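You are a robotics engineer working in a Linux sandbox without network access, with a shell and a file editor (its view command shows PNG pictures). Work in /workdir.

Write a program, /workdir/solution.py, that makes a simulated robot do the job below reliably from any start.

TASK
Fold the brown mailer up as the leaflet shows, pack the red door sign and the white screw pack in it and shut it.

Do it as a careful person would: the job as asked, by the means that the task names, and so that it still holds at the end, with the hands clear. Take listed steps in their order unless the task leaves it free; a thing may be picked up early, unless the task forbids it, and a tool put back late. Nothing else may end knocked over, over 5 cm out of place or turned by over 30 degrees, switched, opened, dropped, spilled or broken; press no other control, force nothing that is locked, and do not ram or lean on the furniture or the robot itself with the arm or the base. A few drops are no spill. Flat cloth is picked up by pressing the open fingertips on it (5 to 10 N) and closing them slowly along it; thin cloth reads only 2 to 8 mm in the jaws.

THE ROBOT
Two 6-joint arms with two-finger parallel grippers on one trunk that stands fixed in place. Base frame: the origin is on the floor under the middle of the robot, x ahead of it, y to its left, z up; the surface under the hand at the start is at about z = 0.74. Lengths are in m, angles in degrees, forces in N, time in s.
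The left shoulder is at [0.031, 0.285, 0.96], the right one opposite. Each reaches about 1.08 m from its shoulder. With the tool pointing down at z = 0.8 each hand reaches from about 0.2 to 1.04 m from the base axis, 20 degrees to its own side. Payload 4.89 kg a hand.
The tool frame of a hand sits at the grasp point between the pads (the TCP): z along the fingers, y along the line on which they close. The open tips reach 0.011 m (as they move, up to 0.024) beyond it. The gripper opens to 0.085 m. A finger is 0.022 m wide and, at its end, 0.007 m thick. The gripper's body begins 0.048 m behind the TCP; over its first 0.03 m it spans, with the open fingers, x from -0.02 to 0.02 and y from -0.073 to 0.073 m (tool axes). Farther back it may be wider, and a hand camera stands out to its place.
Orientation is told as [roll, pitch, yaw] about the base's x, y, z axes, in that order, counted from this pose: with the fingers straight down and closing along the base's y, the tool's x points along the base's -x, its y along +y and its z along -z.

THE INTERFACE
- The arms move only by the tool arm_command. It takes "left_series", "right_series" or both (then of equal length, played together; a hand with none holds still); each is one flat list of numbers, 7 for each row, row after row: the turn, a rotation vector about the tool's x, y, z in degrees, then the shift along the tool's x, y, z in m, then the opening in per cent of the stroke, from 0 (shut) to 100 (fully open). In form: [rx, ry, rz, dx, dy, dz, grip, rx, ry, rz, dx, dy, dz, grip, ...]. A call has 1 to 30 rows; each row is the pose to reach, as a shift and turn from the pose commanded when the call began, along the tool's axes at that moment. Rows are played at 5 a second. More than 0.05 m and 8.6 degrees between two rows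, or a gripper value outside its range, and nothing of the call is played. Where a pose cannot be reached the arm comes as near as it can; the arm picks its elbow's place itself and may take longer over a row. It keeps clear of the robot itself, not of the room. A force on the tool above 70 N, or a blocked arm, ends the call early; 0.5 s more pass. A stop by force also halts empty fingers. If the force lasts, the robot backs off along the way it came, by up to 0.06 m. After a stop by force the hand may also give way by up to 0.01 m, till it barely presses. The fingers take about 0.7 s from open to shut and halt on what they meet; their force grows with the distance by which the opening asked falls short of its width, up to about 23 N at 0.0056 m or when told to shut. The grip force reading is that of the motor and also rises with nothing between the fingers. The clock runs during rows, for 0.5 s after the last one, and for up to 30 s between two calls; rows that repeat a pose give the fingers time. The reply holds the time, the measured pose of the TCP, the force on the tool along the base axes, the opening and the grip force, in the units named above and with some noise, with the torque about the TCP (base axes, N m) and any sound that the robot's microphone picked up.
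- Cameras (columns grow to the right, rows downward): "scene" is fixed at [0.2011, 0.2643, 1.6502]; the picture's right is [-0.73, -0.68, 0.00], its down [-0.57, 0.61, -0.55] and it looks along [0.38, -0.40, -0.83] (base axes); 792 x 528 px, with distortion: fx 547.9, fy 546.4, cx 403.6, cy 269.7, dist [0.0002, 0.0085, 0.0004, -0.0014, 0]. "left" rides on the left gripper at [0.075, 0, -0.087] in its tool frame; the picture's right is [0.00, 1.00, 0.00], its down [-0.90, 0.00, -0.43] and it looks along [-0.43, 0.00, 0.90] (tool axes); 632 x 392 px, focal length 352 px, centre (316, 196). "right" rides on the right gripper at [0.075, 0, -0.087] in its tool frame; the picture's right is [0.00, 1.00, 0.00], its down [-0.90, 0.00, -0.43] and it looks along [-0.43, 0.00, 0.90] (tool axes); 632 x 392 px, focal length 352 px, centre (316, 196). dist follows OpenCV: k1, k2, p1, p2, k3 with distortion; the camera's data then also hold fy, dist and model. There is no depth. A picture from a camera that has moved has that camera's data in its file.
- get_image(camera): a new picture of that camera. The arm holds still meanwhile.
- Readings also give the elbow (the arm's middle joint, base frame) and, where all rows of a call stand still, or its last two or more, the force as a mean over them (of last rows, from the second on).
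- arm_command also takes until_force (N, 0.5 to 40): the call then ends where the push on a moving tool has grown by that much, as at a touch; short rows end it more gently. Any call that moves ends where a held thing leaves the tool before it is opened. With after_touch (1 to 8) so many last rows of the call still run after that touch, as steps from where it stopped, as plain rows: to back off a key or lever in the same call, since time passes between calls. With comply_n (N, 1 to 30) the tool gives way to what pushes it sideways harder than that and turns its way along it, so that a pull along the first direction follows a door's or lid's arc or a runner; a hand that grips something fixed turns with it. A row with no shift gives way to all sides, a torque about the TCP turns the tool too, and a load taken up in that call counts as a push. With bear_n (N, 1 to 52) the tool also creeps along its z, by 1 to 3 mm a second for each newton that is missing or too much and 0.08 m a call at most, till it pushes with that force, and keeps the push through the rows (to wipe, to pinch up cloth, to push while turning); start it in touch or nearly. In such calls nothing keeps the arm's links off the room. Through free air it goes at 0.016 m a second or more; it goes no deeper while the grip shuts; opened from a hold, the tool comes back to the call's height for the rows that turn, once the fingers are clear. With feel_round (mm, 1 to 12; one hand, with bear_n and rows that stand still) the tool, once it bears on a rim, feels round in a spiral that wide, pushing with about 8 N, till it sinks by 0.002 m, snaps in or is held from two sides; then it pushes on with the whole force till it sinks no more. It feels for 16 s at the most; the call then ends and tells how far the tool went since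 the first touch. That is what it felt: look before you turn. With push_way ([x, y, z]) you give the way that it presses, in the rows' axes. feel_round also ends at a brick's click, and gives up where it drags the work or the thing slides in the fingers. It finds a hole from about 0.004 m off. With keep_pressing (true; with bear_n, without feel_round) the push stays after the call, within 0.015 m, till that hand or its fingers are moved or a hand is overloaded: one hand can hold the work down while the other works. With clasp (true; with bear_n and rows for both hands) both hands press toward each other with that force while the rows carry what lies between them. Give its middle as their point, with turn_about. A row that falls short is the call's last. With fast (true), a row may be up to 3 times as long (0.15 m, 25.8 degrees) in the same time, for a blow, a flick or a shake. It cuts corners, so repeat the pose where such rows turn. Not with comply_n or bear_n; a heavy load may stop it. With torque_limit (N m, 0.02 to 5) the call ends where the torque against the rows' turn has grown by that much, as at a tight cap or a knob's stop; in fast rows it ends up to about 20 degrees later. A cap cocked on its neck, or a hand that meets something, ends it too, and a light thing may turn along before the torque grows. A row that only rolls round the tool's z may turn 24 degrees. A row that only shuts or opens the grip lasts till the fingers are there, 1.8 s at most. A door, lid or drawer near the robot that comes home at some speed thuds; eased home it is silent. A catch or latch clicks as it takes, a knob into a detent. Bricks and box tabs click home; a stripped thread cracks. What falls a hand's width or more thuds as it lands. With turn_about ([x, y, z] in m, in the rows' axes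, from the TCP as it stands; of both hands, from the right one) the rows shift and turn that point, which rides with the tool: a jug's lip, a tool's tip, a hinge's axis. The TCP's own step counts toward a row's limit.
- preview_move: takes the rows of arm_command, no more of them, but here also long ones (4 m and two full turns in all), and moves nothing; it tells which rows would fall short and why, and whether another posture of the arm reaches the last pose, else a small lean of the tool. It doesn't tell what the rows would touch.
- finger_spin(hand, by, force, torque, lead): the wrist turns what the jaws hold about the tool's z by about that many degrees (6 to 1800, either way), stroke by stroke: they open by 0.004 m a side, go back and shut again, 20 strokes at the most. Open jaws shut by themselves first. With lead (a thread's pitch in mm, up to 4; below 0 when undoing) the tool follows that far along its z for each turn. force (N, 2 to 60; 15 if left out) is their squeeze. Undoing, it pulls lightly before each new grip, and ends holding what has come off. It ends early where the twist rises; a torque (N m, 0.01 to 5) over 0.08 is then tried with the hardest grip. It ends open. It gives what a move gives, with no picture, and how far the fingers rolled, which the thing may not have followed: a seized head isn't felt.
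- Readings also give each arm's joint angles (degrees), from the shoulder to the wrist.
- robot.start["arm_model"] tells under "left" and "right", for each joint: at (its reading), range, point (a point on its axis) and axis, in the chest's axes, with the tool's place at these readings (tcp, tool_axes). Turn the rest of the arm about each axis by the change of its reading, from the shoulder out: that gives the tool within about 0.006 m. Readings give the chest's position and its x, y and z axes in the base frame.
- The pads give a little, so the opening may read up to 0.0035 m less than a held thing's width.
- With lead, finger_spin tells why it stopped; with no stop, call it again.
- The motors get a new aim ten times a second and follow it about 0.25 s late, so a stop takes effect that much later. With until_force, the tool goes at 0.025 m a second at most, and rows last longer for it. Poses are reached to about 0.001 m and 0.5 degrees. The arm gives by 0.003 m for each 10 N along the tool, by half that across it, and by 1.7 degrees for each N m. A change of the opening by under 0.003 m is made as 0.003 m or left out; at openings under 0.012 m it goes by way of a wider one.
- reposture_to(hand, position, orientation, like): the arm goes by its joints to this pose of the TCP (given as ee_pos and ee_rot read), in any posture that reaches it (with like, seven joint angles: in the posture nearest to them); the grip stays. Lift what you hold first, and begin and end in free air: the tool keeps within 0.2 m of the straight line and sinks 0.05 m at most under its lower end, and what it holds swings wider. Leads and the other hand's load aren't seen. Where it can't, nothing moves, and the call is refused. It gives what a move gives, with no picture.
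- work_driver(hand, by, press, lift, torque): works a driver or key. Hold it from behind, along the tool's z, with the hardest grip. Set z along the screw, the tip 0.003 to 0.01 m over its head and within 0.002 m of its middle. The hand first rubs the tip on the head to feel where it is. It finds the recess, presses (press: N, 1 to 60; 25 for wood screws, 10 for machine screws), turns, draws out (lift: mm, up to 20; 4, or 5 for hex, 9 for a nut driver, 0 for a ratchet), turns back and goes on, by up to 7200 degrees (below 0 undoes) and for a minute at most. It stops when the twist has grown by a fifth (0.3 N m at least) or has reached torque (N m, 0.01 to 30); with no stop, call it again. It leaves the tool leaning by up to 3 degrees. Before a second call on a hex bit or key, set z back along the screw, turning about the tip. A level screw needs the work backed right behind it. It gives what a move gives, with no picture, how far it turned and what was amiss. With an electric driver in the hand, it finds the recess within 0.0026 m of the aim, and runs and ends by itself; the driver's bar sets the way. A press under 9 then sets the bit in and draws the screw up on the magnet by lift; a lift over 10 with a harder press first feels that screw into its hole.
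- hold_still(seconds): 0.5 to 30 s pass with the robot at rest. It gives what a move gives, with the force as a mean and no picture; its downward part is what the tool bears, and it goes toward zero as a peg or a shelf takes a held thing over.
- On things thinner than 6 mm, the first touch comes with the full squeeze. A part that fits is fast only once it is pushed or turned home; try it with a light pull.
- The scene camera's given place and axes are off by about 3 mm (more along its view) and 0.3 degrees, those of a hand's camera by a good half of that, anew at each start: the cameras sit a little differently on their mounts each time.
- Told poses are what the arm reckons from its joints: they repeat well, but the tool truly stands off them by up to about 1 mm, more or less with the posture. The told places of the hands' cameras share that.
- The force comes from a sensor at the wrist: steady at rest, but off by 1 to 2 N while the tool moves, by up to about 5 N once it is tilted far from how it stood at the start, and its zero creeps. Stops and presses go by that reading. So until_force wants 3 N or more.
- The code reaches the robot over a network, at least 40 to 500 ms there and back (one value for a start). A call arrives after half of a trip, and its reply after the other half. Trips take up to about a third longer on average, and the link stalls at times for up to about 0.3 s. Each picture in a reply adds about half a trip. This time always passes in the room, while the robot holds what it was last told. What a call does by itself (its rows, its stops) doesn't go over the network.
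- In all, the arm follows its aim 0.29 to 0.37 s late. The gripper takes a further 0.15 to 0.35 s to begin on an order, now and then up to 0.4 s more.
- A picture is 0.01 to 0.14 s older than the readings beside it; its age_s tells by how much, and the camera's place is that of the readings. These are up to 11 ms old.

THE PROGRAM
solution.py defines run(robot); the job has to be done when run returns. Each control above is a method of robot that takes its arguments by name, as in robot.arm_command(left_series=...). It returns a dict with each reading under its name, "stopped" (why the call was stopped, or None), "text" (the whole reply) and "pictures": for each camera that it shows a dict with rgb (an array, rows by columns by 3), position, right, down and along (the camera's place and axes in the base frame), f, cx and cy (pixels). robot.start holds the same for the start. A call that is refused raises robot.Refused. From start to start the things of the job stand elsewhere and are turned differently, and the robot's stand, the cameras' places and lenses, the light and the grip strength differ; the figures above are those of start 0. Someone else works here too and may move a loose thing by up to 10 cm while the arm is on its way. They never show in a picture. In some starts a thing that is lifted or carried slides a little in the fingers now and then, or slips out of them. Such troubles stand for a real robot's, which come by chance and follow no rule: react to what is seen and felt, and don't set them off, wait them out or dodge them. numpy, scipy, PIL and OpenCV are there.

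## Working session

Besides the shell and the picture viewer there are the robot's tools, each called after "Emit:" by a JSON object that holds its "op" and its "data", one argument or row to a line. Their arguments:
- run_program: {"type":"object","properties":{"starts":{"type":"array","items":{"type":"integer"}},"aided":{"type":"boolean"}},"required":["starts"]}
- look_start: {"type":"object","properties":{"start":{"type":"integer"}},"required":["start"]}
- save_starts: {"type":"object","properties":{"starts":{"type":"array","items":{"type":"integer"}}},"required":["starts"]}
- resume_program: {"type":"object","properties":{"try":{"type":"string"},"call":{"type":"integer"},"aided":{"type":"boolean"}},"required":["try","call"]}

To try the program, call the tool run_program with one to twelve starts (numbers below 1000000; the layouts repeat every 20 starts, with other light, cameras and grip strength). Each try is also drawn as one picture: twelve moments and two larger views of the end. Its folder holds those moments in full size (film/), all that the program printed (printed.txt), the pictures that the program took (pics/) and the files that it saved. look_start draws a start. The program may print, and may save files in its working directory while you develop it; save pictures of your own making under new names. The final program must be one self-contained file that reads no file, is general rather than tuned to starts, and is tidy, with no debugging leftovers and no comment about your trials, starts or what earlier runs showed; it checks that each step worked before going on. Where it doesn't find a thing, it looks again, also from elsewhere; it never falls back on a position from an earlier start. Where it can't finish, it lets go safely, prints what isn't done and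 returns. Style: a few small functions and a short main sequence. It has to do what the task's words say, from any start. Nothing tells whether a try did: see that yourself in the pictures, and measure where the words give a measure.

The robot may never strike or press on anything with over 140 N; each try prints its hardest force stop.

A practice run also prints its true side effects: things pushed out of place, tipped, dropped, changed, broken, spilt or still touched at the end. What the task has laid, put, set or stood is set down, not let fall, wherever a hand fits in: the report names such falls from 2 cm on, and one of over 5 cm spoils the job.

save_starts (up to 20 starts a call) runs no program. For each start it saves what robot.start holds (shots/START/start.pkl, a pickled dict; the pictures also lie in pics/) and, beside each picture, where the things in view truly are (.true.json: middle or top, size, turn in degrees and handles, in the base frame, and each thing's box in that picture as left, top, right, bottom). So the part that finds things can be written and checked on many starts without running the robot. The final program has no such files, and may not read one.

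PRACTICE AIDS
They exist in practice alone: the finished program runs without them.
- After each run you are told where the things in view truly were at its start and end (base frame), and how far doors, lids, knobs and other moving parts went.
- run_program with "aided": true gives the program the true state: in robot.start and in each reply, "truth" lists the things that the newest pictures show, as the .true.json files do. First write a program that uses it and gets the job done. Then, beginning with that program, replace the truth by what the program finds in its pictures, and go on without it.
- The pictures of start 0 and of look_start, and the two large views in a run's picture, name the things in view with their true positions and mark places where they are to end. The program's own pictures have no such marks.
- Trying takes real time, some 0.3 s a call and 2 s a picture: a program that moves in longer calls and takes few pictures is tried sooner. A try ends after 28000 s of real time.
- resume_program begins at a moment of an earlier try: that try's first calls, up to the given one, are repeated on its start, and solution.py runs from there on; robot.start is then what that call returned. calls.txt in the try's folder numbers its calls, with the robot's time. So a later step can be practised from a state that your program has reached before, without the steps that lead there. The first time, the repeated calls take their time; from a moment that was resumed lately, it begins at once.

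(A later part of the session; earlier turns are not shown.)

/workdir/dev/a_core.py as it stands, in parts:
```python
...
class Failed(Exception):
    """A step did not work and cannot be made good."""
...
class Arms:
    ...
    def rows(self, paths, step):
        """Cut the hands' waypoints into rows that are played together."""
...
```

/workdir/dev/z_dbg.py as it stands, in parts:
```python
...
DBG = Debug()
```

```bash
cd /workdir/dev; cat mk.sh; wc -l a_core.py b_model.py c_vision.py d_steps.py e_main.py z_dbg.py; cat a_core.py b_model.py
```

```text
#!/bin/bash
# usage: mk.sh parts...
cd /workdir/dev; cat a_core.py b_model.py "$@" z_dbg.py > ../solution.py; python3 -m py_compile ../solution.py && wc -l ../solution.py
  153 a_core.py
   59 b_model.py
  244 c_vision.py
  312 d_steps.py
   99 e_main.py
   68 z_dbg.py
  935 total
"""Fold a roll-end mailer, pack a door sign and a screw pack in it and shut it.

Lengths are in mm and angles in degrees. The mailer's frame has its origin on the table under the
middle of the mailer's floor: u runs to the right, v toward the lid, h up. Azimuths count from +u.
A `side` is +1 for the right hand and -1 for the left; moves are written for the right and mirrored.
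"""
import re
from collections import namedtuple
from contextlib import contextmanager
from itertools import chain

import cv2
import numpy as np
from scipy import ndimage, optimize
from scipy.spatial.transform import Rotation

HAND = {1: "right", -1: "left"}
TABLE = 740               # height of the table
CARD = 2.7                # thickness of the card
MID = CARD / 2            # height of the creases' axes over the table


class Failed(Exception):
    """A step did not work and cannot be made good."""


def vec(*a):
    return np.array(a, float)


def sin(deg):
    return np.sin(np.radians(deg))


def cos(deg):
    return np.cos(np.radians(deg))


def turn(axis, deg):
    return Rotation.from_rotvec(np.asarray(axis, float) * deg, degrees=True).as_matrix()


def yawed(deg):
    return turn((0, 0, 1), deg)


def heading(az):
    return vec(cos(az), sin(az), 0)


# ---------------------------------------------------------------- moving the hands

def tip_reach(gap):
    """How far the fingertips stand beyond the TCP at this opening."""
    return 23.8 - 0.95 * (56.9 - np.sqrt(57.15 ** 2 - (gap / 2 - 5) ** 2))


def attitude(out=0, back=0, cam=-90):
    """Tool axes with the wrist leaning toward +u by `out` and toward +v by `back`, the camera at azimuth `cam`."""
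    return turn((-back, out, 0), 1) @ np.c_[heading(cam), heading(cam - 90), (0, 0, -1)]


class Frame:
    """A place and turn on the table."""

    def __init__(self, x, y, z, yaw):
        self.origin, self.yaw, self.axes = vec(x, y, z), yaw, yawed(yaw)

    def world(self, p):
        return np.asarray(p, float) @ self.axes.T + self.origin

    def local(self, p):
        return (p - self.origin) @ self.axes

    def pose(self, side, point, axes, gap=0, at=(0, 0)):
        """TCP pose that puts the spot `at` (tool x, y) of the fingertips' plane on `point`."""
        mirror = np.diag([side, 1, 1])
        tcp = np.asarray(point, float) - axes @ vec(*at, tip_reach(gap))
        return self.world(mirror @ tcp), self.axes @ mirror @ axes @ np.diag([1, side, 1]), gap


class Arms:
    """Plays waypoints (TCP, axes, opening) and keeps track of the commanded poses."""

    def __init__(self, robot):
        self.robot, self.reading, self.heard, self.holder = robot, robot.start, "", None
        self.aim = {s: self.measured(s) for s in HAND}

    def measured(self, side):
        r, hand = self.reading, HAND[side]
        axes = Rotation.from_euler("xyz", r[hand + "_ee_rot"], degrees=True).as_matrix() @ np.diag([-1, 1, -1])
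        return vec(*r[hand + "_ee_pos"]) * 1000, axes, float(np.clip(r[hand + "_width"] * 1000, 0, 85))

    def force(self, side):
        return vec(*self.reading[HAND[side] + "_force"])

    def rows(self, paths, step):
        """Cut the hands' waypoints into rows that are played together."""
        last, rows = {s: self.aim[s] for s in paths}, {s: [] for s in paths}
        for k in range(max(map(len, paths.values()))):
            goal = {s: path[min(k, len(path) - 1)] for s, path in paths.items()}
            spin = {s: Rotation.from_matrix(last[s][1].T @ goal[s][1]).as_rotvec(degrees=True) for s in paths}
            n = int(np.ceil(max(max(np.linalg.norm(goal[s][0] - last[s][0]) / step, np.linalg.norm(spin[s]) / 8, 0.5)
                                for s in paths)))
            for s in paths:
                (p, axes, gap), (p1, _, gap1) = last[s], goal[s]
                rows[s] += [(p + (p1 - p) * t, axes @ turn(spin[s], t), gap + (gap1 - gap) * t)
                            for t in np.arange(1, n + 1) / n]
            last = goal
        return rows

    def play(self, rows, **options):
        """One call's worth of rows; tells why it was stopped, if it was."""
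        series = {}
        for side in rows:
            (p0, axes0, _), self.aim[side] = self.aim[side], rows[side][-1]
            series[HAND[side] + "_series"] = [
                float(x) for p, axes, gap in rows[side]
                for x in (*Rotation.from_matrix(axes0.T @ axes).as_rotvec(degrees=True),
                          *(axes0.T @ (p - p0) / 1000), np.clip(gap / 0.85, 0, 100))]
        self.reading = self.robot.arm_command(**series, **options)
        DBG.reply(self, rows)  #DBG
        self.heard += "".join(re.findall("heard: .*", self.reading["text"]))
        return self.reading["stopped"] or ("a place is out of reach" if "out of reach" in self.reading["text"] else None)

    def move(self, paths, step=40, restarts=6, **options):
        """Move the hands {side: waypoints} by at most `step` a row; tells whether a touch asked for ended the move.

        The move goes on where card slips in the fingers or a jolt reaches the hand that holds the mailer down."""
        rows = self.rows(paths, step)
        for first in range(0, max(map(len, rows.values())), 30):
            why = self.play({side: rows[side][first:first + 30] for side in rows}, **options)
            if why:
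                meant, self.aim = self.aim, {side: self.measured(side)[:2] + self.aim[side][2:] for side in HAND}
                if "until_force" in options and self.reading["stopped"]:
                    return True
                if not restarts or not ("left the tool" in why or "(%s hand)" % HAND.get(self.holder) in why):
                    raise Failed("a move was stopped: " + why)
                done = first + int(re.search(r"\d+", why)[0]) - 1
                rest = {side: rows[side][done:] if side in rows else [meant[side]] for side in HAND}
                return self.move(rest, step * 1.01, restarts - 1, **options)
        return False

    def go(self, side, *waypoints, **options):
        return self.move({side: waypoints}, **options)

    def shifted(self, side, shift, gap=None):
        p, axes, old_gap = self.aim[side]
        return p + shift, axes, old_gap if gap is None else gap

    def wait(self, seconds):
        self.reading = self.robot.hold_still(seconds=seconds)
        DBG.reply(self, {})  #DBG


# ---------------------------------------------------------------- the mailer's shape

def both_halves(outline):
    return outline + [(-u, v) for u, v in outline[::-1]]


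def build_panels():
    """Panels of the blank, parents first: name -> (parent, point of its crease, azimuth it extends to, outline)."""
    ear = [(95, 62), (145, 62), (148.5, 66), (148.5, 99), (123, 113), (95, 115)]
    panels = {
        "floor": (None, (0, 0), 0, both_halves([(98.3, -59), (98.3, 59)])),
        "front": ("floor", (0, -59), -90, both_halves([(5, -107), (12, -117.6), (95, -117.6), (95, -59)])),
        "back": ("floor", (0, 59), 90, both_halves([(95, 59), (95, 118)])),
        "lid": ("back", (0, 118), 90, both_halves([(87, 118), (87, 232.4)])),
        "tuck": ("lid", (0, 232.4), 90, both_halves([(82.5, 232.4), (82, 266), (76, 279), (64, 284.6)]))}
    for side, hand in HAND.items():
        for name, parent, u, outline in (
                ("front ear", "front", 95, [(u, -v) for u, v in ear]),
                ("back ear", "back", 95, ear),
                ("wing", "lid", 87, [(87, 120), (97, 122), (108, 128), (120, 140), (131, 157), (136.5, 168),
                                     (136.5, 208), (87, 226)]),
                ("outer", "floor", 98.3, [(98.3, -59.5), (157.4, -59.5), (157.4, 59.5), (98.3, 59.5)]),
                ("top", hand + " outer", 157.4, [(157.4, -57), (164.1, -57), (164.1, 57), (157.4, 57)]),
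                ("inner", hand + " top", 164.1, [(164.1, -56.5), (220, -53.5), (220, 53.5), (164.1, 56.5)])):
            panels[hand + " " + name] = (parent, (side * u, 0), 90 - 90 * side, [(side * a, b) for a, b in outline])
    return panels


PANELS = build_panels()


def placed_panels(folds):
    """Turn and shift of each panel in the mailer's frame, for these fold angles."""
    placed = {None: (np.eye(3), np.zeros(3))}
    for name, (parent, crease, az, _) in PANELS.items():
        axes, shift = placed[parent]
        fold, pivot = turn(heading(az - 90), folds.get(name, 0)), vec(*crease, MID)
        placed[name] = axes @ fold, shift + axes @ (pivot - fold @ pivot)
    del placed[None]
    return placed


def faces(box, folds):
    """Outlines of both faces of every panel, in the base frame."""
    return [box.world(np.array([(*p, h) for p in PANELS[name][3]]) @ axes.T + shift)
            for name, (axes, shift) in placed_panels(folds).items() for h in (0, CARD)]


Thing = namedtuple("Thing", "name length width height span cam")   # span: what the jaws close on; cam: see attitude
SIGN = Thing("door sign", 130, 52, 16, 52, 0)
PACK = Thing("screw pack", 60, 40, 17, 60, -90)


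def corners(place, thing, h=0, band=(-0.5, 0.5)):
    """Corners of a thing's outline at height h, or of a band along it."""
    u, (v0, v1) = thing.length / 2, thing.width * vec(*band)
    return place.world([(-u, v0, h), (u, v0, h), (u, v1, h), (-u, v1, h)])
```

```bash
cd /workdir/dev; cat c_vision.py
```

```text
# ---------------------------------------------------------------- seeing

def filled(shape, outlines):
    mask = np.zeros(shape, np.uint8)
    for outline in outlines:
        cv2.fillPoly(mask, [np.round(outline * 16).astype(np.int32)], 1, shift=4)
    return mask


def sampled(image, pixels):
    return ndimage.map_coordinates(image, (pixels[..., 1], pixels[..., 0]), order=1)


class View:
    """A hand camera's picture as maps of evidence: +1 where a colour is, -1 where it is not, 0 under the gripper."""

    def __init__(self, picture, side, gap, error):
        self.side, self.focal, self.centre = side, picture["f"], vec(picture["cx"], picture["cy"])
        self.told = vec(*picture["position"]) * 1000, np.c_[picture["right"], picture["down"], picture["along"]]
        self.mount(error)
        red, green, blue = np.log(cv2.GaussianBlur(picture["rgb"].astype(np.float32), (0, 0), 0.8) + 4).transpose(2, 0, 1)
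        fingers = vec((2, 215), (48, 225), (55, 283), (130, 295), (290, 400), (0, 400)) + (gap * 1.45, 0)
        self.clear = 1.0 - filled(red.shape, [fingers * (s, 1) + (self.centre[0], 0) for s in (1, -1)] if gap > 5 else
                                  [np.r_[fingers, fingers[::-1] * (-1, 1)] + (self.centre[0], 0)])
        lit = (self.clear > 0) & (green > np.percentile(green, 90) - 0.8)
        grey = lit & (red - blue < np.percentile((red - blue)[lit], 45))
        ruddy, yellow = red - green - np.median((red - green)[grey]), green - blue - np.median((green - blue)[grey])
        self.warmth = np.clip(ruddy + yellow, -0.1, 0.45)
        card = np.clip((ruddy + yellow - 0.21) / 0.07, -1, 1)
        card[(ruddy - yellow > 0.15) | (yellow - ruddy > 0.33)] = -1
        reds = cv2.morphologyEx(np.uint8((ruddy - yellow > 0.15) & (ruddy > 0.15)), cv2.MORPH_OPEN, np.ones((3, 3)))
        blots = cv2.findContours(reds * np.uint8(self.clear), cv2.RETR_EXTERNAL, cv2.CHAIN_APPROX_SIMPLE)[0]
        self.card = card * self.clear
        self.red = (filled(red.shape, map(cv2.convexHull, blots)) * 2.0 - 1) * self.clear
        self.teal = np.clip((np.minimum(yellow + 0.2, 0) - ruddy - 0.25) / 0.1, -1, 1) * self.clear
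        self.pale = np.clip(blue - np.median(blue[lit]), -0.3, 0.3) / 2 * self.clear

    def mount(self, error):
        """Correct the camera's told place by a shift along its axes and a turn about them."""
        position, axes = self.told
        self.position, self.axes = position + axes @ error[:3], axes @ turn(error[3:], 1)

    def pixels(self, points):
        p = (points - self.position) @ self.axes
        return self.centre + self.focal * p[..., :2] / np.maximum(p[..., 2:], 1)


class Plan:
    """A square grid on a level plane, on which pictures and shapes are compared as a camera sees them."""

    def __init__(self, middle, cell, cells):
        self.middle, self.cell, self.cells = middle, cell, cells

    def points(self, margin=0):
        steps = np.arange(-self.cells - margin, self.cells + margin + 1) * self.cell
        return self.middle + np.dstack(np.meshgrid(steps, steps, 0))

    def evidence(self, view, image, margin=0):
        return sampled(image, view.pixels(self.points(margin))).astype(np.float32)

    def shadow(self, view, outlines):
        rays = [outline - view.position for outline in outlines]
        hits = [view.position + ray * (self.middle[2] - view.position[2]) / np.minimum(ray[:, 2:], -1) for ray in rays]
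        return filled((2 * self.cells + 1,) * 2, [(hit - self.middle)[:, :2] / self.cell + self.cells for hit in hits])


def match(views, layers, start, plan, reach, turns):
    """Shift and turn `start` to where its `layers` {evidence: outlines} best cover the pictures.

    Gives the score, that frame, and the share of the first layer that was seen there."""
    margin, best = int(reach / plan.cell), (-np.inf,)
    seen = [{kind: plan.evidence(view, getattr(view, kind), margin) for kind in layers(start)} for view in views]
    for yaw in start.yaw + np.asarray(turns):
        scores, shapes = 0, []
        for view, evidence in zip(views, seen):
            for kind, outlines in layers(Frame(*start.origin, yaw)).items():
                shape = np.float32(plan.shadow(view, outlines))
                fringe = cv2.dilate(shape, np.ones((5, 5))) - shape
                scores += cv2.matchTemplate(np.dstack((evidence[kind], np.maximum(evidence[kind], 0))),
                                            np.dstack((shape, -0.5 * fringe)), cv2.TM_CCORR)
                shapes.append((evidence[kind], shape))
        _, score, _, (i, j) = cv2.minMaxLoc(scores)
        if score > best[0]:
            share = max((image[j:, i:][:len(shape), :len(shape)] * shape).sum() / max(shape.sum(), 1)
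                        for image, shape in shapes[::len(evidence)])
            best = score, Frame(*start.origin + vec(i - margin, j - margin, 0) * plan.cell, yaw), share
    return best


def find_thing(views, thing, around, reach, turns=range(0, 360, 10)):
    """Place of the sign or the pack within `reach` of a frame, or None."""
    def layers(place):
        if thing is SIGN:
            return {"red": [corners(place, thing, h) for h in (0, thing.height / 2, thing.height)]}
        return {"teal": [corners(place, thing, thing.height, (-0.5, -0.25))],
                "pale": [corners(place, thing, thing.height, (-0.25, 0.5))]}
    place = around
    for cell, reach, turns in ((4, reach, turns), (2, 12, range(-12, 13, 3)), (1, 4, range(-3, 4))):
        plan = Plan(place.origin + (0, 0, thing.height), cell, int(thing.length * 0.7 / cell))
        _, place, share = match(views, layers, place, plan, reach, turns)
    return place if share > 0.3 else None


def find_mailer(views, box, before, expected, reach, turns):
    """Rough place and fold angles of the mailer, whose panels may have gone from `before` to `expected`; or None."""
    def slid(box, folds, reach, turns):
        return *match(views, lambda frame: {"card": faces(frame, folds)}, box, Plan(box.origin, 4, 85), reach, turns), folds
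    states = [before, {**before, **expected}] if expected else [before]
    _, box, _, folds = max((slid(box, folds, reach, turns) for folds in states), key=lambda found: found[0])
    _, box, share, _ = slid(box, folds, 40, range(-4, 5, 2))
    plan = Plan(box.origin, 2, 170)
    seen = [plan.evidence(view, view.card) for view in views]

    def score(folds):
        return (sum((plan.shadow(view, faces(box, folds)) * evidence).sum() for view, evidence in zip(views, seen))
                - 1.5 * sum(abs(folds.get(name, 0) - angle) for name, angle in expected.items()))
    for name in list(expected) * 2:
        angles = np.linspace(before.get(name, 0), expected[name], 9)
        folds = max(({**folds, name: angle} for angle in angles), key=score)
    return (box, folds) if share > 0.4 else None


def free_depth(views, box):
    """How far ahead the table is free: up to the leaflet, which is known by its brown drawings."""
    plan = Plan(box.origin + (360, 0, 0), 4, 60)
    drawn = sum(ndimage.binary_opening(plan.evidence(view, view.card) > 0.5, np.ones((3, 3)))
                & ~ndimage.binary_dilation(plan.shadow(view, faces(box, {})), iterations=4) for view in views)
    return plan.points()[drawn > 0, 0].min(initial=box.origin[0] + 420) - 30


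def rim_points(box, folds):
    """Points every few mm along the panels' edges, and the edges' directions there."""
    outlines = faces(box, folds)
    starts = np.concatenate(outlines)
    edges = np.concatenate([np.roll(outline, -1, 0) for outline in outlines]) - starts
    counts = np.round(np.linalg.norm(edges, axis=1) / 5.07).astype(int)
    index = np.repeat(np.arange(len(counts)), counts)
    shares = np.concatenate([(np.arange(n) + 0.5) / n for n in counts])
    return starts[index] + edges[index] * shares[:, None], edges[index] / np.linalg.norm(edges[index], axis=1)[:, None]


def silhouette_edges(view, box, folds, reach):
    """Which rim points lie on the mailer's silhouette, its normals there, and where the picture shows the edge."""
    points, along = rim_points(box, folds)
    pixels = view.pixels(points)
    normals = (view.pixels(points + along) - pixels)[:, ::-1] * (1, -1)
    normals /= np.linalg.norm(normals, axis=1)[:, None] + 1e-9
    mask = filled(np.multiply(view.card.shape, 3), [view.pixels(outline) * 3 for outline in faces(box, folds)])

    def across(steps):
        return pixels[:, None] + normals[:, None] * vec(*steps)[:, None]
    normals *= np.where(sampled(mask, across([0.7]) * 3), -1, 1)
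    inside = sampled(mask, across((-3, -0.7, 0.7, 2, 4)) * 3)
    steps = np.arange(-reach - 2, reach + 2.1, 0.5)
    profile = sampled(view.warmth, across(steps))
    drop = profile[:, :-8] + profile[:, 2:-6] - profile[:, 6:-2] - profile[:, 8:]
    peak = np.argmax(drop * (1 - 0.3 * (steps[4:-4] / reach) ** 2), axis=1)
    slope = np.maximum(-np.diff(profile), 0) * (np.abs(np.arange(len(steps) - 1) - peak[:, None] - 3.5) < 4)
    offset = (slope * (steps[1:] - 0.25)).sum(1) / (slope.sum(1) + 1e-9)
    good = ((inside == (1, 1, 0, 0, 0)).all(1) & (drop.max(1) > 0.25)
            & (sampled(view.clear, across((-4, 4))) > 0.9).all(1))
    return good, normals[good], (pixels + normals * offset[:, None])[good]


def fit_mailer(views, box, folds, loose, calibrate=False):
    """Refine the mailer's place and its `loose` angles, and the cameras' mounts if asked, on the silhouette's edges."""
    start = vec(*box.origin[:2], box.yaw, *[folds.get(name, 0) for name in loose], *[0] * 12 * calibrate)
    doubt = vec(100, 100, 50, *[3] * len(loose), *[0.5, 0.5, 0.5, 0.05, 0.05, 0.05] * 2 * calibrate)

    def state(x):
        for view in views if calibrate else ():
            view.mount(x[-12:-6] if view.side > 0 else x[-6:])
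        return Frame(x[0], x[1], box.origin[2], x[2]), {**folds, **dict(zip(loose, x[3:]))}

    def misfit(x, edges):
        points = rim_points(*state(x))[0]
        return np.concatenate([((view.pixels(points[good]) - found) * normals).sum(1)
                               for view, (good, normals, found) in zip(views, edges)])
    x = start
    for reach in (14, 10, 7, 5, 3, 3):
        edges = [silhouette_edges(view, *state(x), reach) for view in views]
        errors = misfit(x, edges)
        slopes = np.array([(misfit(x + step, edges) - errors) / 0.01 for step in np.eye(len(x)) * 0.01]).T
        change = np.zeros(len(x))
        for _ in range(5):
            weighted = slopes.T / (1 + (4 * (errors + slopes @ change) / reach) ** 2)
            change = np.linalg.solve(weighted @ slopes + np.diag(doubt ** -2), (start - x) / doubt ** 2 - weighted @ errors)
        x = x + change
    return *state(x), {1: x[-12:-6], -1: x[-6:]}


class Job:
    """The arms, and what the hands' cameras have shown of the mailer, the sign and the pack."""

    def __init__(self, robot):
        self.robot, self.arms = robot, Arms(robot)
        self.box, self.folds, self.depth = Frame(480, 0, TABLE, -90), {}, None
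        self.mounts, self.views, self.places = dict.fromkeys(HAND, np.zeros(6)), [], {}

    def view(self, side):
        reply = self.robot.get_image(camera=HAND[side])
        DBG.picture(reply, side, self)  #DBG
        return View(reply["pictures"][HAND[side]], side, self.arms.measured(side)[2], self.mounts[side])

    def views_over(self, middle, point=(185, 20, 305), axes=attitude(10, 12)):
        """Raise the hands, take them to both sides of a place on the table and take their pictures."""
        self.arms.move({side: [self.arms.shifted(side, vec(0, 0, max(TABLE + 100 - self.arms.aim[side][0][2], 0))),
                               *[Frame(*middle, -90).pose(side, point, axes)] * 3] for side in HAND})
        return [self.view(side) for side in HAND]

    def search(self, name, find):
        """What `find` makes of the latest pictures or, failing that, of pictures from elsewhere."""
        elsewhere = (self.views_over((x, 0, TABLE), (u, 20, 305)) for x in (520, 420, 620) for u in (380, 185))
        for views in chain([self.views], elsewhere):
            found = find(views)
            if found:
                self.views = views
                return found
        raise Failed("the %s is nowhere to be seen" % name)

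    def look(self, expected, reach=180, turns=range(-40, 41, 5)):
        """Measure the mailer's place and folds after a step that should have left the `expected` angles."""
        self.views, self.places = self.views_over(self.box.origin), {}
        box, folds = self.search("mailer", lambda views: find_mailer(views, self.box, self.folds, expected, reach, turns))
        loose = sorted({*expected, *(name for name in ("front", "back", "lid", "tuck") if name in folds)})
        self.box, self.folds, _ = fit_mailer(self.views, box, folds, loose)
        DBG.looked('look', self, loose)  #DBG

    def survey(self):
        """Find the flat mailer, true the cameras by seeing it from more sides, and see how much room there is."""
        self.look({}, 300, range(-180, 180, 5))
        turned = self.views_over(self.box.origin, (150, 60, 340), attitude(8, 0, 0))
        self.look({})
        self.box, _, self.mounts = fit_mailer(self.views + turned, self.box, {}, [], calibrate=True)
        self.depth = free_depth(turned, self.box)
        DBG.looked('calibrated depth %.0f' % self.depth, self, [])  #DBG

    def place(self, thing):
        if thing not in self.places:
            self.places[thing] = self.search(thing.name, lambda views: find_thing(views, thing, self.box, 600))
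            DBG.thing(self, thing, self.places[thing])  #DBG
        return self.places[thing]
```

```bash
cd /workdir/dev; cat d_steps.py e_main.py
```

```text
# ---------------------------------------------------------------- folding

def on_arc(crease, az, radius, angle):
    """Point on the outer face of a panel that extends toward `az` when flat and is folded by `angle`."""
    return (vec(*crease, MID) + heading(az) * (radius * cos(angle) + MID * sin(angle))
            + vec(0, 0, radius * sin(angle) - MID * cos(angle)))


def let_go(job, side, wider):
    """Set down what a hand carries, open it somewhat and draw it back along its own axis."""
    arms = job.arms
    if arms.measured(side)[2] > arms.aim[side][2] + 35:
        arms.go(side, arms.shifted(side, vec(0, 0, TABLE + 20 - arms.aim[side][0][2])), step=5, until_force=4)
    arms.go(side, *[arms.shifted(side, 0, min(arms.measured(side)[2] + wider, 85))] * 4)
    arms.go(side, arms.shifted(side, -arms.aim[side][1][:, 2] * 70), step=12)


@contextmanager
def held_down(job, side, point, axes, gap, force, way_in=(0, 0, 100), spot=11):
    """Press the card on the table with one hand while the other works."""
    arms, box = job.arms, job.box

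    def at(offset):
        return box.pose(side, vec(*point) + offset, axes, gap, (spot, 0))
    arms.go(side, at(way_in), at((0, 0, 8)))
    free = arms.force(side)
    arms.go(side, at((0, 0, 0)), at((0, 0, -force / 2.6)), step=4)
    DBG.show("hold", job)  #DBG
    if (arms.force(side) - free)[2] < force / 2:
        raise Failed("the holding hand does not bear on the card")
    try:
        arms.holder = side
        yield
    except Failed:
        let_go(job, -side, 35)
        raise
    finally:
        arms.holder = None
        arms.go(side, at((0, 0, -5)), at((0, 0, 8)), at(way_in), step=25)


def push_until(job, side, way, force, reach, step):
    """Creep along `way` till the push has grown to `force`; gives the distance gone."""
    arms, gone, push = job.arms, 0, 0
    free = arms.force(side)
    while push < 0.85 * force:
        stride = step if push < 2 else np.clip((force - push) / 3.5, 0.5, 3)
        gone += stride
        if gone > reach:
            raise Failed("nothing was felt where it should be")
        arms.go(side, arms.shifted(side, way * stride))
        push = (free - arms.force(side)) @ way
    return gone


def kink(job, side, crease, az, radius, facing, top, push):
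    """Lift a flat panel by the grip of a pad on its edge that looks toward `facing`, so that it stays raised."""
    arms, rim, gap = job.arms, heading(facing), 56
    axes = attitude(8 * cos(facing), 8 * sin(facing), 0 if facing else -90)

    def at(out, angle, lift):
        point = on_arc(crease, az, radius, angle) + turn(heading(az - 90), angle) @ rim * out + vec(0, 0, lift)
        return job.box.pose(side, point, axes, gap, (0, np.sign(axes[:, 1] @ rim) * gap / 2))
    inward = -job.box.axes @ (rim * (side, 1, 1))
    arms.go(side, *[at(4, 0, lift) for lift in (100, 20, 8, 3, 2, 2)])
    free = arms.force(side)
    floor = 2 - push_until(job, side, vec(0, 0, -1), 1.8, 5, 0.8)
    out, angle = 4 - push_until(job, side, inward, push, 14, 2), 0
    DBG.show("edge", job)  #DBG
    for goal in top * vec(0.05, 0.12, 0.22, 0.35, 0.55, 0.78, 1):
        felt = (free - arms.force(side)) @ (inward * cos(angle) - vec(0, 0, sin(angle)))
        if felt < 3:
            raise Failed("the edge slipped off the pad")
        out -= np.clip((push + 2 - felt) / 5, -0.5, 1)
        arms.go(side, *[at(out, a, floor) for a in np.linspace(angle, goal, 4)[1:]])
        angle = goal
        DBG.show("kink%d" % angle, job)  #DBG
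    arms.go(side, at(out + 8, top - 8, 0), at(out + 18, top - 20, 0), at(out + 18, top - 20, 40), step=10)
    DBG.show("released", job)  #DBG


def sweep(job, side, way_in, way_out, step=10):
    """Fold a panel far over along these poses and give the crease time to take its set."""
    job.arms.go(side, *way_in, step=step)
    DBG.show("swept", job)  #DBG
    job.arms.wait(6)
    job.arms.go(side, *way_out, step=1.5 * step)
    DBG.show("released", job)  #DBG


def slide(job, goal):
    """Press on both side flaps and draw the mailer over the table."""
    def both(share, h):
        frame = Frame(*job.box.origin + (goal.origin - job.box.origin) * share, job.box.yaw + (goal.yaw - job.box.yaw) * share)
        return {side: frame.pose(side, (175, 0, CARD + h), attitude(15, 0, 0), 85, (11, 0)) for side in HAND}
    for step, stations in ((40, [both(0, 120), both(0, 8)]), (4, [both(0, 0), both(0, -4)]),
                           (8, [both(share, -4) for share in np.linspace(0, 1, 9)]), (10, [both(1, 30)])):
        job.arms.move({side: [station[side] for station in stations] for side in HAND}, step)
        DBG.show('slide', job)  #DBG
    job.box = goal


def raise_front(job, side):
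    def at(angle, radius=44):
        lean = attitude(np.interp(angle, (60, 120), (0, 18)), np.interp(angle, (60, 120), (-28, -21.4)))
        return job.box.pose(side, on_arc((43, -59), -90, radius, angle), lean, 0, (-11, 0))
    with held_down(job, -side, (0, 21, CARD), attitude(31, -16), 0, 50, (40, -60, 55)):
        job.arms.go(side, job.box.pose(side, (120, -110, 180), attitude(0, -8, -45), 56))
        if job.folds.get("front", 0) < 20:
            kink(job, side, (43, -59), -90, 58.6, -90, 57, 12.5)
        job.arms.go(side, job.box.pose(side, (43, -140, 70), attitude(0, -28), 0, (-11, 0)), at(10, 80))
        sweep(job, side, [at(a) for a in (17, 30, 50, 70, 90, 110, 130, 142, 152)], [at(a) for a in (135, 115, 95, 70)])
        job.arms.go(side, job.box.pose(side, (130, -110, 140), attitude(10, -15)))


def lift_tuck(job, side):
    with held_down(job, -side, (10, 122, CARD), attitude(32, -8.5, -15), 85, 40):
        kink(job, side, (0, 232.4), 90, 52.2, 90, 57, 11.5)
        job.arms.go(side, job.box.pose(side, (170, 220, 150), attitude(0, 0, 0), 56))


def raise_back(job, side):
    """Get under the raised tuck flap, lift the lid by it, then push nearer to the crease to fold the back wall far over."""
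    def at(angle, radius=209):
        return job.box.pose(side, on_arc((20, 59), 90, radius, angle), attitude(0, np.interp(angle, (60, 120), (18, 12))), 0, (11, 0))
    over = [at(a) for a in (70, 85, 100, 112, 126)] + [at(130, 170), at(130, 95), at(140, 95), at(150, 95)]
    with held_down(job, -side, (180, 0, CARD), attitude(20, 0, 0), 85, 38):
        job.arms.go(side, job.box.pose(side, (100, 240, 150), attitude()), at(14, 237), at(3, 227))
        sweep(job, side, [at(a) for a in (1, 10, 20, 30, 42, 55)] + over, over[::-1], 14)
        job.arms.go(side, job.box.pose(side, (200, 140, 250), attitude()))


def fold_ear(job, side, end):
    """Fold the front (`end` -1) or back (+1) ear of a side in. It is pushed low down, or the wall would give way."""
    outs, backs = ((50, 48, 42, 21), (0, 0, 0, -21)) if end > 0 else ((18, 32, 40, 24), (-18, -15, 0, 14))

    def at(angle, h, radius=40):
        out, back, off = (np.interp(angle, (0, 45, 90, 155), values) for values in (outs, backs, (12, 11, 6, 11)))
        point = vec(95, 59 * end, h) + radius * heading(-end * angle) + off * heading(end * (90 - angle))
        return job.box.pose(side, point, attitude(out, back))
    job.arms.go(side, at(-15, 90, 100), at(-25, 30, 72), at(-25, 12))
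    sweep(job, side, [at(a, np.interp(a, (100, 148), (12, 8))) for a in (0, 20, 40, 60, 80, 100, 120, 135, 148)],
          [at(a, 8) for a in (135, 120, 100, 80, 60)])
    job.arms.go(side, at(60, 50, 70))


def fold_ears(job, side):
    with held_down(job, -side, (180, 0, CARD), attitude(20, 0, 0), 85, 38):
        for end in (1, -1):
            fold_ear(job, side, end)


def roll_side(job, side):
    """Raise a side wall, roll its inner wall over the ears and press it down till the tabs are in their slots."""
    arms, box = job.arms, job.box

    def tip(u, h, lean, gap, tilt=7):
        """Pose by the lowest corner of the finger that is nearer to the mailer's middle."""
        return box.pose(side, (u, tilt - 15, h), turn((0, 1, 0), lean) @ attitude(0, -tilt), gap, (11, gap / 2))

    def palm(h, lean, gap, u=95):
        """Pose by the lowest edge of the palm, which presses on the wall's ridge."""
        axes = turn((0, 1, 0), lean) @ attitude(0, -38)
        return box.pose(side, (u, -30 + 0.2 * max(64 - h, 0), h) + axes[:, 2] * (49 + tip_reach(gap)), axes, gap, (17, 0))
    with held_down(job, -side, (28, 3, CARD), attitude(13, -16, -45), 0, 34, (30, -60, 130)):
        if job.folds.get(HAND[side] + " outer", 0) > 20:        # left half rolled: stroke it flat again
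            arms.go(side, tip(75, 140, 5, 0))
            sweep(job, side, [tip(75, 78, 5, 0), tip(125, 62, -5, 0), tip(165, 32, -15, 0), tip(205, 3, -15, 0)],
                  [tip(170, 45, -15, 0), tip(135, 85, -10, 0), tip(135, 140, 0, 0), tip(235, 140, 30, 0)])
        elif job.folds.get(HAND[side] + " inner", 0) < 20:
            kink(job, side, (161, 0), 0, 59, 0, 75, 9.5)
        arms.go(side, tip(235, 90, 30, 0), tip(226, 9, 30, 0))
        arms.go(side, tip(200, 11, 30, 0), tip(181, 29, 30, 0), tip(168, 49, 30, 0), tip(149, 66, 30, 0), tip(129, 77, 35, 62),
                step=8)
        arms.go(side, tip(107, 84, 42, 62, 15), tip(88, 85, 46, 54, 24), tip(70, 82, 42, 50, 32), tip(58, 65, 26, 47, 38),
                tip(57, 54, 22, 47, 38), tip(59.5, 44, 18, 44, 38), step=4)
        DBG.show('astride', job)  #DBG
        arms.go(side, tip(65.5, 35, 14, 37, 38), tip(73.5, 29, 9, 28, 38), tip(81.5, 25, 4, 20, 38), step=1.3)
        DBG.show('roll', job)  #DBG
        arms.go(side, palm(67, 4, 17, 94), *[palm(66, 0, 0)] * 4, step=3)
        DBG.show('shut', job)  #DBG
        loose = [palm(63, 0, 14, 99.5)] * 3 + [palm(50, 0, 14, 99.5)] * 4
        firm = [palm(50, 0, 0)] * 4 + [palm(42, 0, 0)] * 6
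        for press in [loose, firm, [palm(61, 0, 0)] * 2] * 4:
            arms.go(side, *press, step=3)
            DBG.show('press', job)  #DBG
            if arms.heard.count("click") >= 2:
                break
        else:
            raise Failed("the tabs did not click into their slots")
        arms.go(side, *[palm(58, 0, 14, 97)] * 4, palm(70, 0, 26), step=6)
        arms.go(side, palm(150, 4, 26, 100))


def on_lid(lid, point):
    """Place of a point (u, v, along the lid) of the upright lid when the lid is folded by `lid`."""
    return vec(0, 59, 60.4) + turn((1, 0, 0), lid) @ point


def on_tuck(lid, tuck, u, along, off):
    """Place of the point `off` outside the tuck flap's middle plane and `along` from its crease."""
    return on_lid(lid, vec(u, 0, 114.4) + turn((1, 0, 0), tuck) @ vec(0, off, along))


def floor_held(job, side):
    return held_down(job, side, (14, -10, CARD), attitude(7, -23), 0, 38, (10, -42, 100))


def wall_held(job, side, force):
    """Press on the outer edge of a side wall, which leaves the lid free."""
    return held_down(job, side, (99.6, -15, 61.8), attitude(25, 0, 0), 0, force, (30, 0, 60), -4)


def fold_wing(job, side):
    def at(angle, radius=43, along=52):
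        out, back, off, lid = (np.interp(angle, (0, 45, 90, 135, 175), values) for values in (
            (50, 48, 42, 28, 15), (0, 0, -10, -32, -45), (12, 11, 6, 8, 8), (7, 12, 8, 1, -3)))
        point = vec(87, 0, along) + radius * heading(-angle) + off * heading(90 - angle)
        return job.box.pose(side, on_lid(lid, point), attitude(out, back))
    with floor_held(job, -side):
        job.arms.go(side, job.box.pose(side, (220, 60, 170), attitude(40)), at(-22, 90), at(-25))
        sweep(job, side, [at(a) for a in (0, 20, 40, 60, 80, 100, 120, 140, 157)], [at(a) for a in (140, 120, 100, 80, 60)])
        job.arms.go(side, at(60, 100, 90))


def fold_tuck(job, side):
    """Take the tuck flap by its faces, bend it and with it lean the lid back, out of the way of the packing."""
    def at(lid, tuck, gap, along=20):
        return job.box.pose(side, on_tuck(lid, tuck, 30, along, 0), attitude(0, -lid - tuck, 0), gap)
    with wall_held(job, -side, 30):
        job.arms.go(side, at(3, 27, 80, 110), at(3, 27, 80))
        job.arms.go(side, *[at(3, 27, 0)] * 5)
        DBG.show('pinched', job)  #DBG
        sweep(job, side, [at(3 - 55 * t, 27 + 83 * t, 0) for t in np.linspace(0, 1, 7)[1:]],
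              [at(-42, 88, 0), at(-30, 62, 0), *[at(-30, 62, 60)] * 4, at(-30, 62, 60, 90)])


def carry(job, thing, frame, way, rest=0):
    """Pick a thing up, take it along `way` and set it down under the last point, square to `frame`, at height `rest`."""
    arms, place = job.arms, job.place(thing)
    side = 1 if place.origin[1] < job.box.origin[1] else -1

    def at(frame, point, gap, half):
        grasp = Frame(*frame.world(point), frame.yaw + half).pose(side, (0, 0, 0), attitude(0, 0, thing.cam), thing.span)
        return *grasp[:2], gap

    def check_grip():
        DBG.show('grip', job)  #DBG
        if abs(arms.measured(side)[2] - thing.span) > 5:
            raise Failed("the %s is not in the fingers" % thing.name)
    take, put = (max((0, 180), key=lambda half: at(f, (0, 0, 0), 0, half)[1][:, 0] @ (-1, -side, 0)) for f in (place, frame))
    arms.go(side, *[at(place, (0, 0, h), 85, take) for h in (110, 75)])
    if arms.go(side, at(place, (0, 0, 6), 85, take), step=5, until_force=8):
        raise Failed("the fingers came down on something")
    arms.go(side, *[at(place, (0, 0, 6), 0, take)] * 5)
    check_grip()
    arms.go(side, at(place, (0, 0, 22), 0, take), *[at(frame, point, 0, put) for point in way], step=25)
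    check_grip()
    meant, along = Frame(*frame.world(vec(*way[-1]) - (0, 0, 6)), frame.yaw + put - take), arms.aim[side][1][:, 0]
    held = find_thing([job.view(side)], thing, meant, 30, [0]) or meant
    DBG.held(job, thing, meant, held, along)  #DBG
    u, v, h = way[-1] - along @ frame.axes * (along @ (held.origin - meant.origin))
    arms.go(side, at(frame, (u, v, h), 0, put), at(frame, (u, v, rest + 20), 0, put), step=25)
    arms.go(side, at(frame, (u, v, rest + 4.5), 0, put), step=3, until_force=4)
    DBG.show('down', job)  #DBG
    arms.go(side, *[arms.shifted(side, 0, thing.span + 6)] * 4)
    arms.go(side, *[at(frame, point, thing.span + 6, put) for point in ((u, v, rest + 30), (u, v, 82), (u, v - 60, 86))], step=15)


def drag(job, thing, u, v):
    """Press a fingertip on a thing that lies in or near the mailer and draw it to (u, v)."""
    arms, start = job.arms, job.box.local(job.place(thing).origin)
    side = 1 if start[0] > 10 else -1

    def at(u, v, h):
        return job.box.pose(side, (side * u, v, h), attitude(0, -12), 0, (11, 0))
    with wall_held(job, -side, 20):
        arms.go(side, at(*start[:2], 100), at(*start[:2], 75))
        if arms.go(side, at(*start[:2], 30), step=5, until_force=6):
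            arms.go(side, arms.shifted(side, vec(0, 0, 5)))
        arms.wait(0.5)
        push_until(job, side, vec(0, 0, -1), 8, 24, 3)
        DBG.show('on it', job)  #DBG
        arms.go(side, arms.shifted(side, job.box.axes @ (vec(u, v, 0) - start)), step=4)
        DBG.show('drawn', job)  #DBG
        arms.go(side, arms.shifted(side, job.box.axes @ (0, -4, 12)), at(u, min(v, -10), 100), step=15)


def shut_lid(job, side):
    """Close the lid with one finger on it and one on its tuck flap, which is bent in behind the front wall."""
    arms, box = job.arms, job.box

    def by_tuck(lid, tuck, off):
        return box.pose(side, on_tuck(lid, tuck, -30, 33, off), attitude(0, lid / 2, 0), 49, (0, 24.5))

    def by_lid(lid, lean=0, gap=60, off=MID):
        return box.pose(side, on_lid(lid, vec(-30, off, 81.4)), attitude(0, lean, 0), gap, (0, -gap / 2))

    def by_both(lid, tuck):
        return by_lid(lid, 90 - lid - tuck / 2, 2 * (33 * cos(tuck / 2) + MID * sin(tuck / 2)))
    with wall_held(job, -side, 38):
        arms.go(side, box.pose(side, (30, 40, 260), attitude(0, -15, 0), 49), by_tuck(-30, 62, 50), by_tuck(-34, 62, 20))
        arms.go(side, by_tuck(-25, 62, 12), by_tuck(-5, 66, 6), by_tuck(10, 76, 3), by_both(22, 90), by_both(35, 90),
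                by_both(45, 90), *[by_both(48, 110)] * 4, step=8)
        DBG.show('lid48', job)  #DBG
        arms.go(side, by_both(58, 110), by_both(64, 110), *[by_both(68.5, 110)] * 2, step=5)
        DBG.show('lid68', job)  #DBG
        arms.go(side, by_lid(70, -25, 55), by_lid(76, -10), by_lid(83), by_lid(88), by_lid(94), step=4)
        DBG.show('lid94', job)  #DBG
        arms.wait(5)
        arms.go(side, by_lid(90, off=5), by_lid(90, off=80), step=15)

# ---------------------------------------------------------------- the job

def attempt(job, name, action, done, folds=None, tries=3):
    """Do a step, and again while the cameras do not show it done. `folds` are the angles that it should leave."""
    for _ in range(tries):
        if done():
            return
        DBG.log('==', name)  #DBG
        try:
            action()
        except Failed as trouble:
            print("%s: %s" % (name, trouble))
            DBG.log('FAILED', trouble)  #DBG
            for side in HAND:
                let_go(job, side, 6)
        job.look(folds or {})
    if not done():
        raise Failed("could not " + name)


def fold(job, name, action, side, folds, slack=20):
    """A step that is done when the panels stand within `slack` of these angles."""
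    attempt(job, name, lambda: action(job, side),
            lambda: all(abs(job.folds.get(panel, 0) - angle) < slack for panel, angle in folds.items()), folds)


def place_mailer(job, x, y):
    goal = Frame(x, y, TABLE, -90)
    attempt(job, "set the mailer square", lambda: slide(job, goal),
            lambda: np.linalg.norm(job.box.origin - goal.origin) < 15 and abs(job.box.yaw - goal.yaw) < 4, tries=5)


def make_room(job):
    """Choose the y for the work between the sign and the pack, and set either aside if it lies too near."""
    right, left = sorted((SIGN, PACK), key=lambda thing: job.place(thing).origin[1])
    low, high = corners(job.place(right), right)[:, 1].max(), corners(job.place(left), left)[:, 1].min()
    y = np.clip(min((low + high) / 2, high - 262), -100, 80)
    for thing in (SIGN, PACK):
        x, old_y, z = job.place(thing).origin
        goal = Frame(x, y + np.sign(old_y - y) * 310, z, 0)
        attempt(job, "set the %s aside" % thing.name, lambda: carry(job, thing, goal, [(0, 0, 25)]),
                lambda: np.abs(corners(job.place(thing), thing)[:, 1] - y).min() > 255)
    return y


def fold_mailer(job):
    y = make_room(job)
    worker = 1 if y < 0 else -1
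    place_mailer(job, max(min(430, job.depth - 340), job.box.origin[0] - 100, 365), y)
    fold(job, "lift the tuck flap", lift_tuck, worker, {"tuck": 30})
    fold(job, "raise the back wall", raise_back, worker, {"back": 85, "lid": 5})
    place_mailer(job, np.clip(job.depth - 200, 505, 535), y)
    fold(job, "raise the front wall", raise_front, worker, {"front": 85})
    for side, hand in HAND.items():
        fold(job, "fold the %s ears in" % hand, fold_ears, side, {hand + " front ear": 88, hand + " back ear": 88})
    for side, hand in HAND.items():
        job.arms.heard = ""
        attempt(job, "lock the %s wall" % hand, lambda: roll_side(job, side), lambda: job.arms.heard.count("click") >= 2,
                {hand + " outer": 90, hand + " top": 88, hand + " inner": 92, "front": 89, "back": 89})
    for side, hand in HAND.items():
        fold(job, "fold the %s wing" % hand, fold_wing, side, {hand + " wing": 98})
    fold(job, "fold the tuck flap", fold_tuck, -1, {"lid": -27, "tuck": 62})


def lies_within(job, thing, half_width, least_v):
    u, v, _ = job.box.local(corners(job.place(thing), thing)).T
    return np.abs(u).max() < half_width and least_v < v.min() and v.max() < 64


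def fetch(job, thing, v, rest):
    """Carry a thing low round the mailer and in over the front wall. One that lies against a wall is drawn clear first."""
    u, old_v, _ = job.box.local(job.place(thing).origin)
    if abs(u) > 185 or old_v < -140:
        carry(job, thing, job.box, [(u, -155, 22), (0, -155, 22), (0, -155, 86), (0, -70, 86), (0, v, 82)], rest)
    elif abs(u) > 105:
        drag(job, thing, np.sign(u) * 215, old_v)
    else:
        drag(job, thing, *((u, -165) if old_v < -60 else (0, v)))


def pack(job, thing, set_at, draw_to, least_v):
    """Set a thing down in the mailer (at v, h) and, if need be, draw it clear of the flaps and of the next thing's place."""
    attempt(job, "pack the " + thing.name, lambda: fetch(job, thing, *set_at), lambda: lies_within(job, thing, 95, -64), tries=7)
    attempt(job, "draw the %s to its place" % thing.name, lambda: drag(job, thing, 0, draw_to),
            lambda: lies_within(job, thing, 84, least_v))


def run(robot):
    job = Job(robot)
    try:
        job.survey()
        fold_mailer(job)
        pack(job, SIGN, (1, 11), 30, -7)
        pack(job, PACK, (-26, CARD), -22, -51)
        fold(job, "shut the lid", shut_lid, -1, {"lid": 90, "tuck": 90}, 6)
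    except (Failed, robot.Refused) as trouble:
        print("Not done: %s." % trouble)
```

```bash
cd /workdir/dev; mkdir -p keep053; cp a_core.py b_model.py c_vision.py d_steps.py e_main.py z_dbg.py keep053/
python3 - <<'E'
import re
def sub(f, a, b):
    s=open(f).read(); assert s.count(a)==1,(f,a,s.count(a)); open(f,'w').write(s.replace(a,b))
sub('a_core.py','''            (p0, axes0, _), self.aim[side] = self.aim[side], rows[side][-1]
''','''            p0, axes0, _ = self.aim[side]
''')
sub('a_core.py','''        self.reading = self.robot.arm_command(**series, **options)
''','''        try:
            self.reading = self.robot.arm_command(**series, **options)
        except self.robot.Refused as refusal:
            raise Failed("a move was refused: %s" % refusal) from refusal
        self.aim.update({side: rows[side][-1] for side in rows})
''')
sub('e_main.py','''        print("Not done: %s." % trouble)''','''        print("Gave up: %s. That step and those after it are not done, so the mailer is not packed and shut." % trouble)''')
s=open('e_main.py').read()
if not s.startswith('\n\n'): open('e_main.py','w').write('\n'+s)
E
cat > final.sh <<'E'
#!/bin/bash
cd /workdir/dev; cat a_core.py b_model.py c_vision.py d_steps.py e_main.py | grep -v '#DBG' > ../solution.py; python3 -m py_compile ../solution.py && wc -l ../solution.py
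E
chmod +x final.sh; ./final.sh; awk 'length>120{print FILENAME":"FNR": "length": "$0}' a_core.py b_model.py c_vision.py d_steps.py e_main.py; grep -n "optimize\|chain\|namedtuple\|DBG\|open(" ../solution.py; python3 -m pyflakes ../solution.py; python3 -m pycodestyle --max-line-length=120 ../solution.py | head
```

```text
843 ../solution.py
a_core.py:128: 121:         return self.reading["stopped"] or ("a place is out of reach" if "out of reach" in self.reading["text"] else None)
c_vision.py:23: 122:         red, green, blue = np.log(cv2.GaussianBlur(picture["rgb"].astype(np.float32), (0, 0), 0.8) + 4).transpose(2, 0, 1)
c_vision.py:109: 124:         return *match(views, lambda frame: {"card": faces(frame, folds)}, box, Plan(box.origin, 4, 85), reach, turns), folds
c_vision.py:189: 124:             change = np.linalg.solve(weighted @ slopes + np.diag(doubt ** -2), (start - x) / doubt ** 2 - weighted @ errors)
c_vision.py:226: 122:         box, folds = self.search("mailer", lambda views: find_mailer(views, self.box, self.folds, expected, reach, turns))
d_steps.py:96: 127:         frame = Frame(*job.box.origin + (goal.origin - job.box.origin) * share, job.box.yaw + (goal.yaw - job.box.yaw) * share)
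d_steps.py:125: 124:     """Get under the raised tuck flap, lift the lid by it, then push nearer to the crease to fold the back wall far over."""
d_steps.py:127: 134:         return job.box.pose(side, on_arc((20, 59), 90, radius, angle), attitude(0, np.interp(angle, (60, 120), (18, 12))), 0, (11, 0))
d_steps.py:166: 122:         return box.pose(side, (u, -30 + 0.2 * max(64 - h, 0), h) + axes[:, 2] * (49 + tip_reach(gap)), axes, gap, (17, 0))
d_steps.py:175: 127:         arms.go(side, tip(200, 11, 30, 0), tip(181, 29, 30, 0), tip(168, 49, 30, 0), tip(149, 66, 30, 0), tip(129, 77, 35, 62),
d_steps.py:177: 122:         arms.go(side, tip(107, 84, 42, 62, 15), tip(88, 85, 46, 54, 24), tip(70, 82, 42, 50, 32), tip(58, 65, 26, 47, 38),
d_steps.py:224: 124:         sweep(job, side, [at(a) for a in (0, 20, 40, 60, 80, 100, 120, 140, 157)], [at(a) for a in (140, 120, 100, 80, 60)])
d_steps.py:241: 121:     """Pick a thing up, take it along `way` and set it down under the last point, square to `frame`, at height `rest`."""
d_steps.py:246: 121:         grasp = Frame(*frame.world(point), frame.yaw + half).pose(side, (0, 0, 0), attitude(0, 0, thing.cam), thing.span)
d_steps.py:253: 125:     take, put = (max((0, 180), key=lambda half: at(f, (0, 0, 0), 0, half)[1][:, 0] @ (-1, -side, 0)) for f in (place, frame))
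d_steps.py:269: 130:     arms.go(side, *[at(frame, point, thing.span + 6, put) for point in ((u, v, rest + 30), (u, v, 82), (u, v - 60, 86))], step=15)
d_steps.py:304: 121:         arms.go(side, box.pose(side, (30, 40, 260), attitude(0, -15, 0), 49), by_tuck(-30, 62, 50), by_tuck(-34, 62, 20))
e_main.py:60: 121:         attempt(job, "lock the %s wall" % hand, lambda: roll_side(job, side), lambda: job.arms.heard.count("click") >= 2,
e_main.py:73: 123:     """Carry a thing low round the mailer and in over the front wall. One that lies against a wall is drawn clear first."""
e_main.py:84: 125:     """Set a thing down in the mailer (at v, h) and, if need be, draw it clear of the flaps and of the next thing's place."""
e_main.py:85: 129:     attempt(job, "pack the " + thing.name, lambda: fetch(job, thing, *set_at), lambda: lies_within(job, thing, 95, -64), tries=7)
8:from collections import namedtuple
10:from itertools import chain
14:from scipy import ndimage, optimize
206:Thing = namedtuple("Thing", "name length width height span cam")   # span: what the jaws close on; cam: see attitude
429:        for views in chain([self.views], elsewhere):
python3.13: No module named pyflakes
python3.13: No module named pycodestyle
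```

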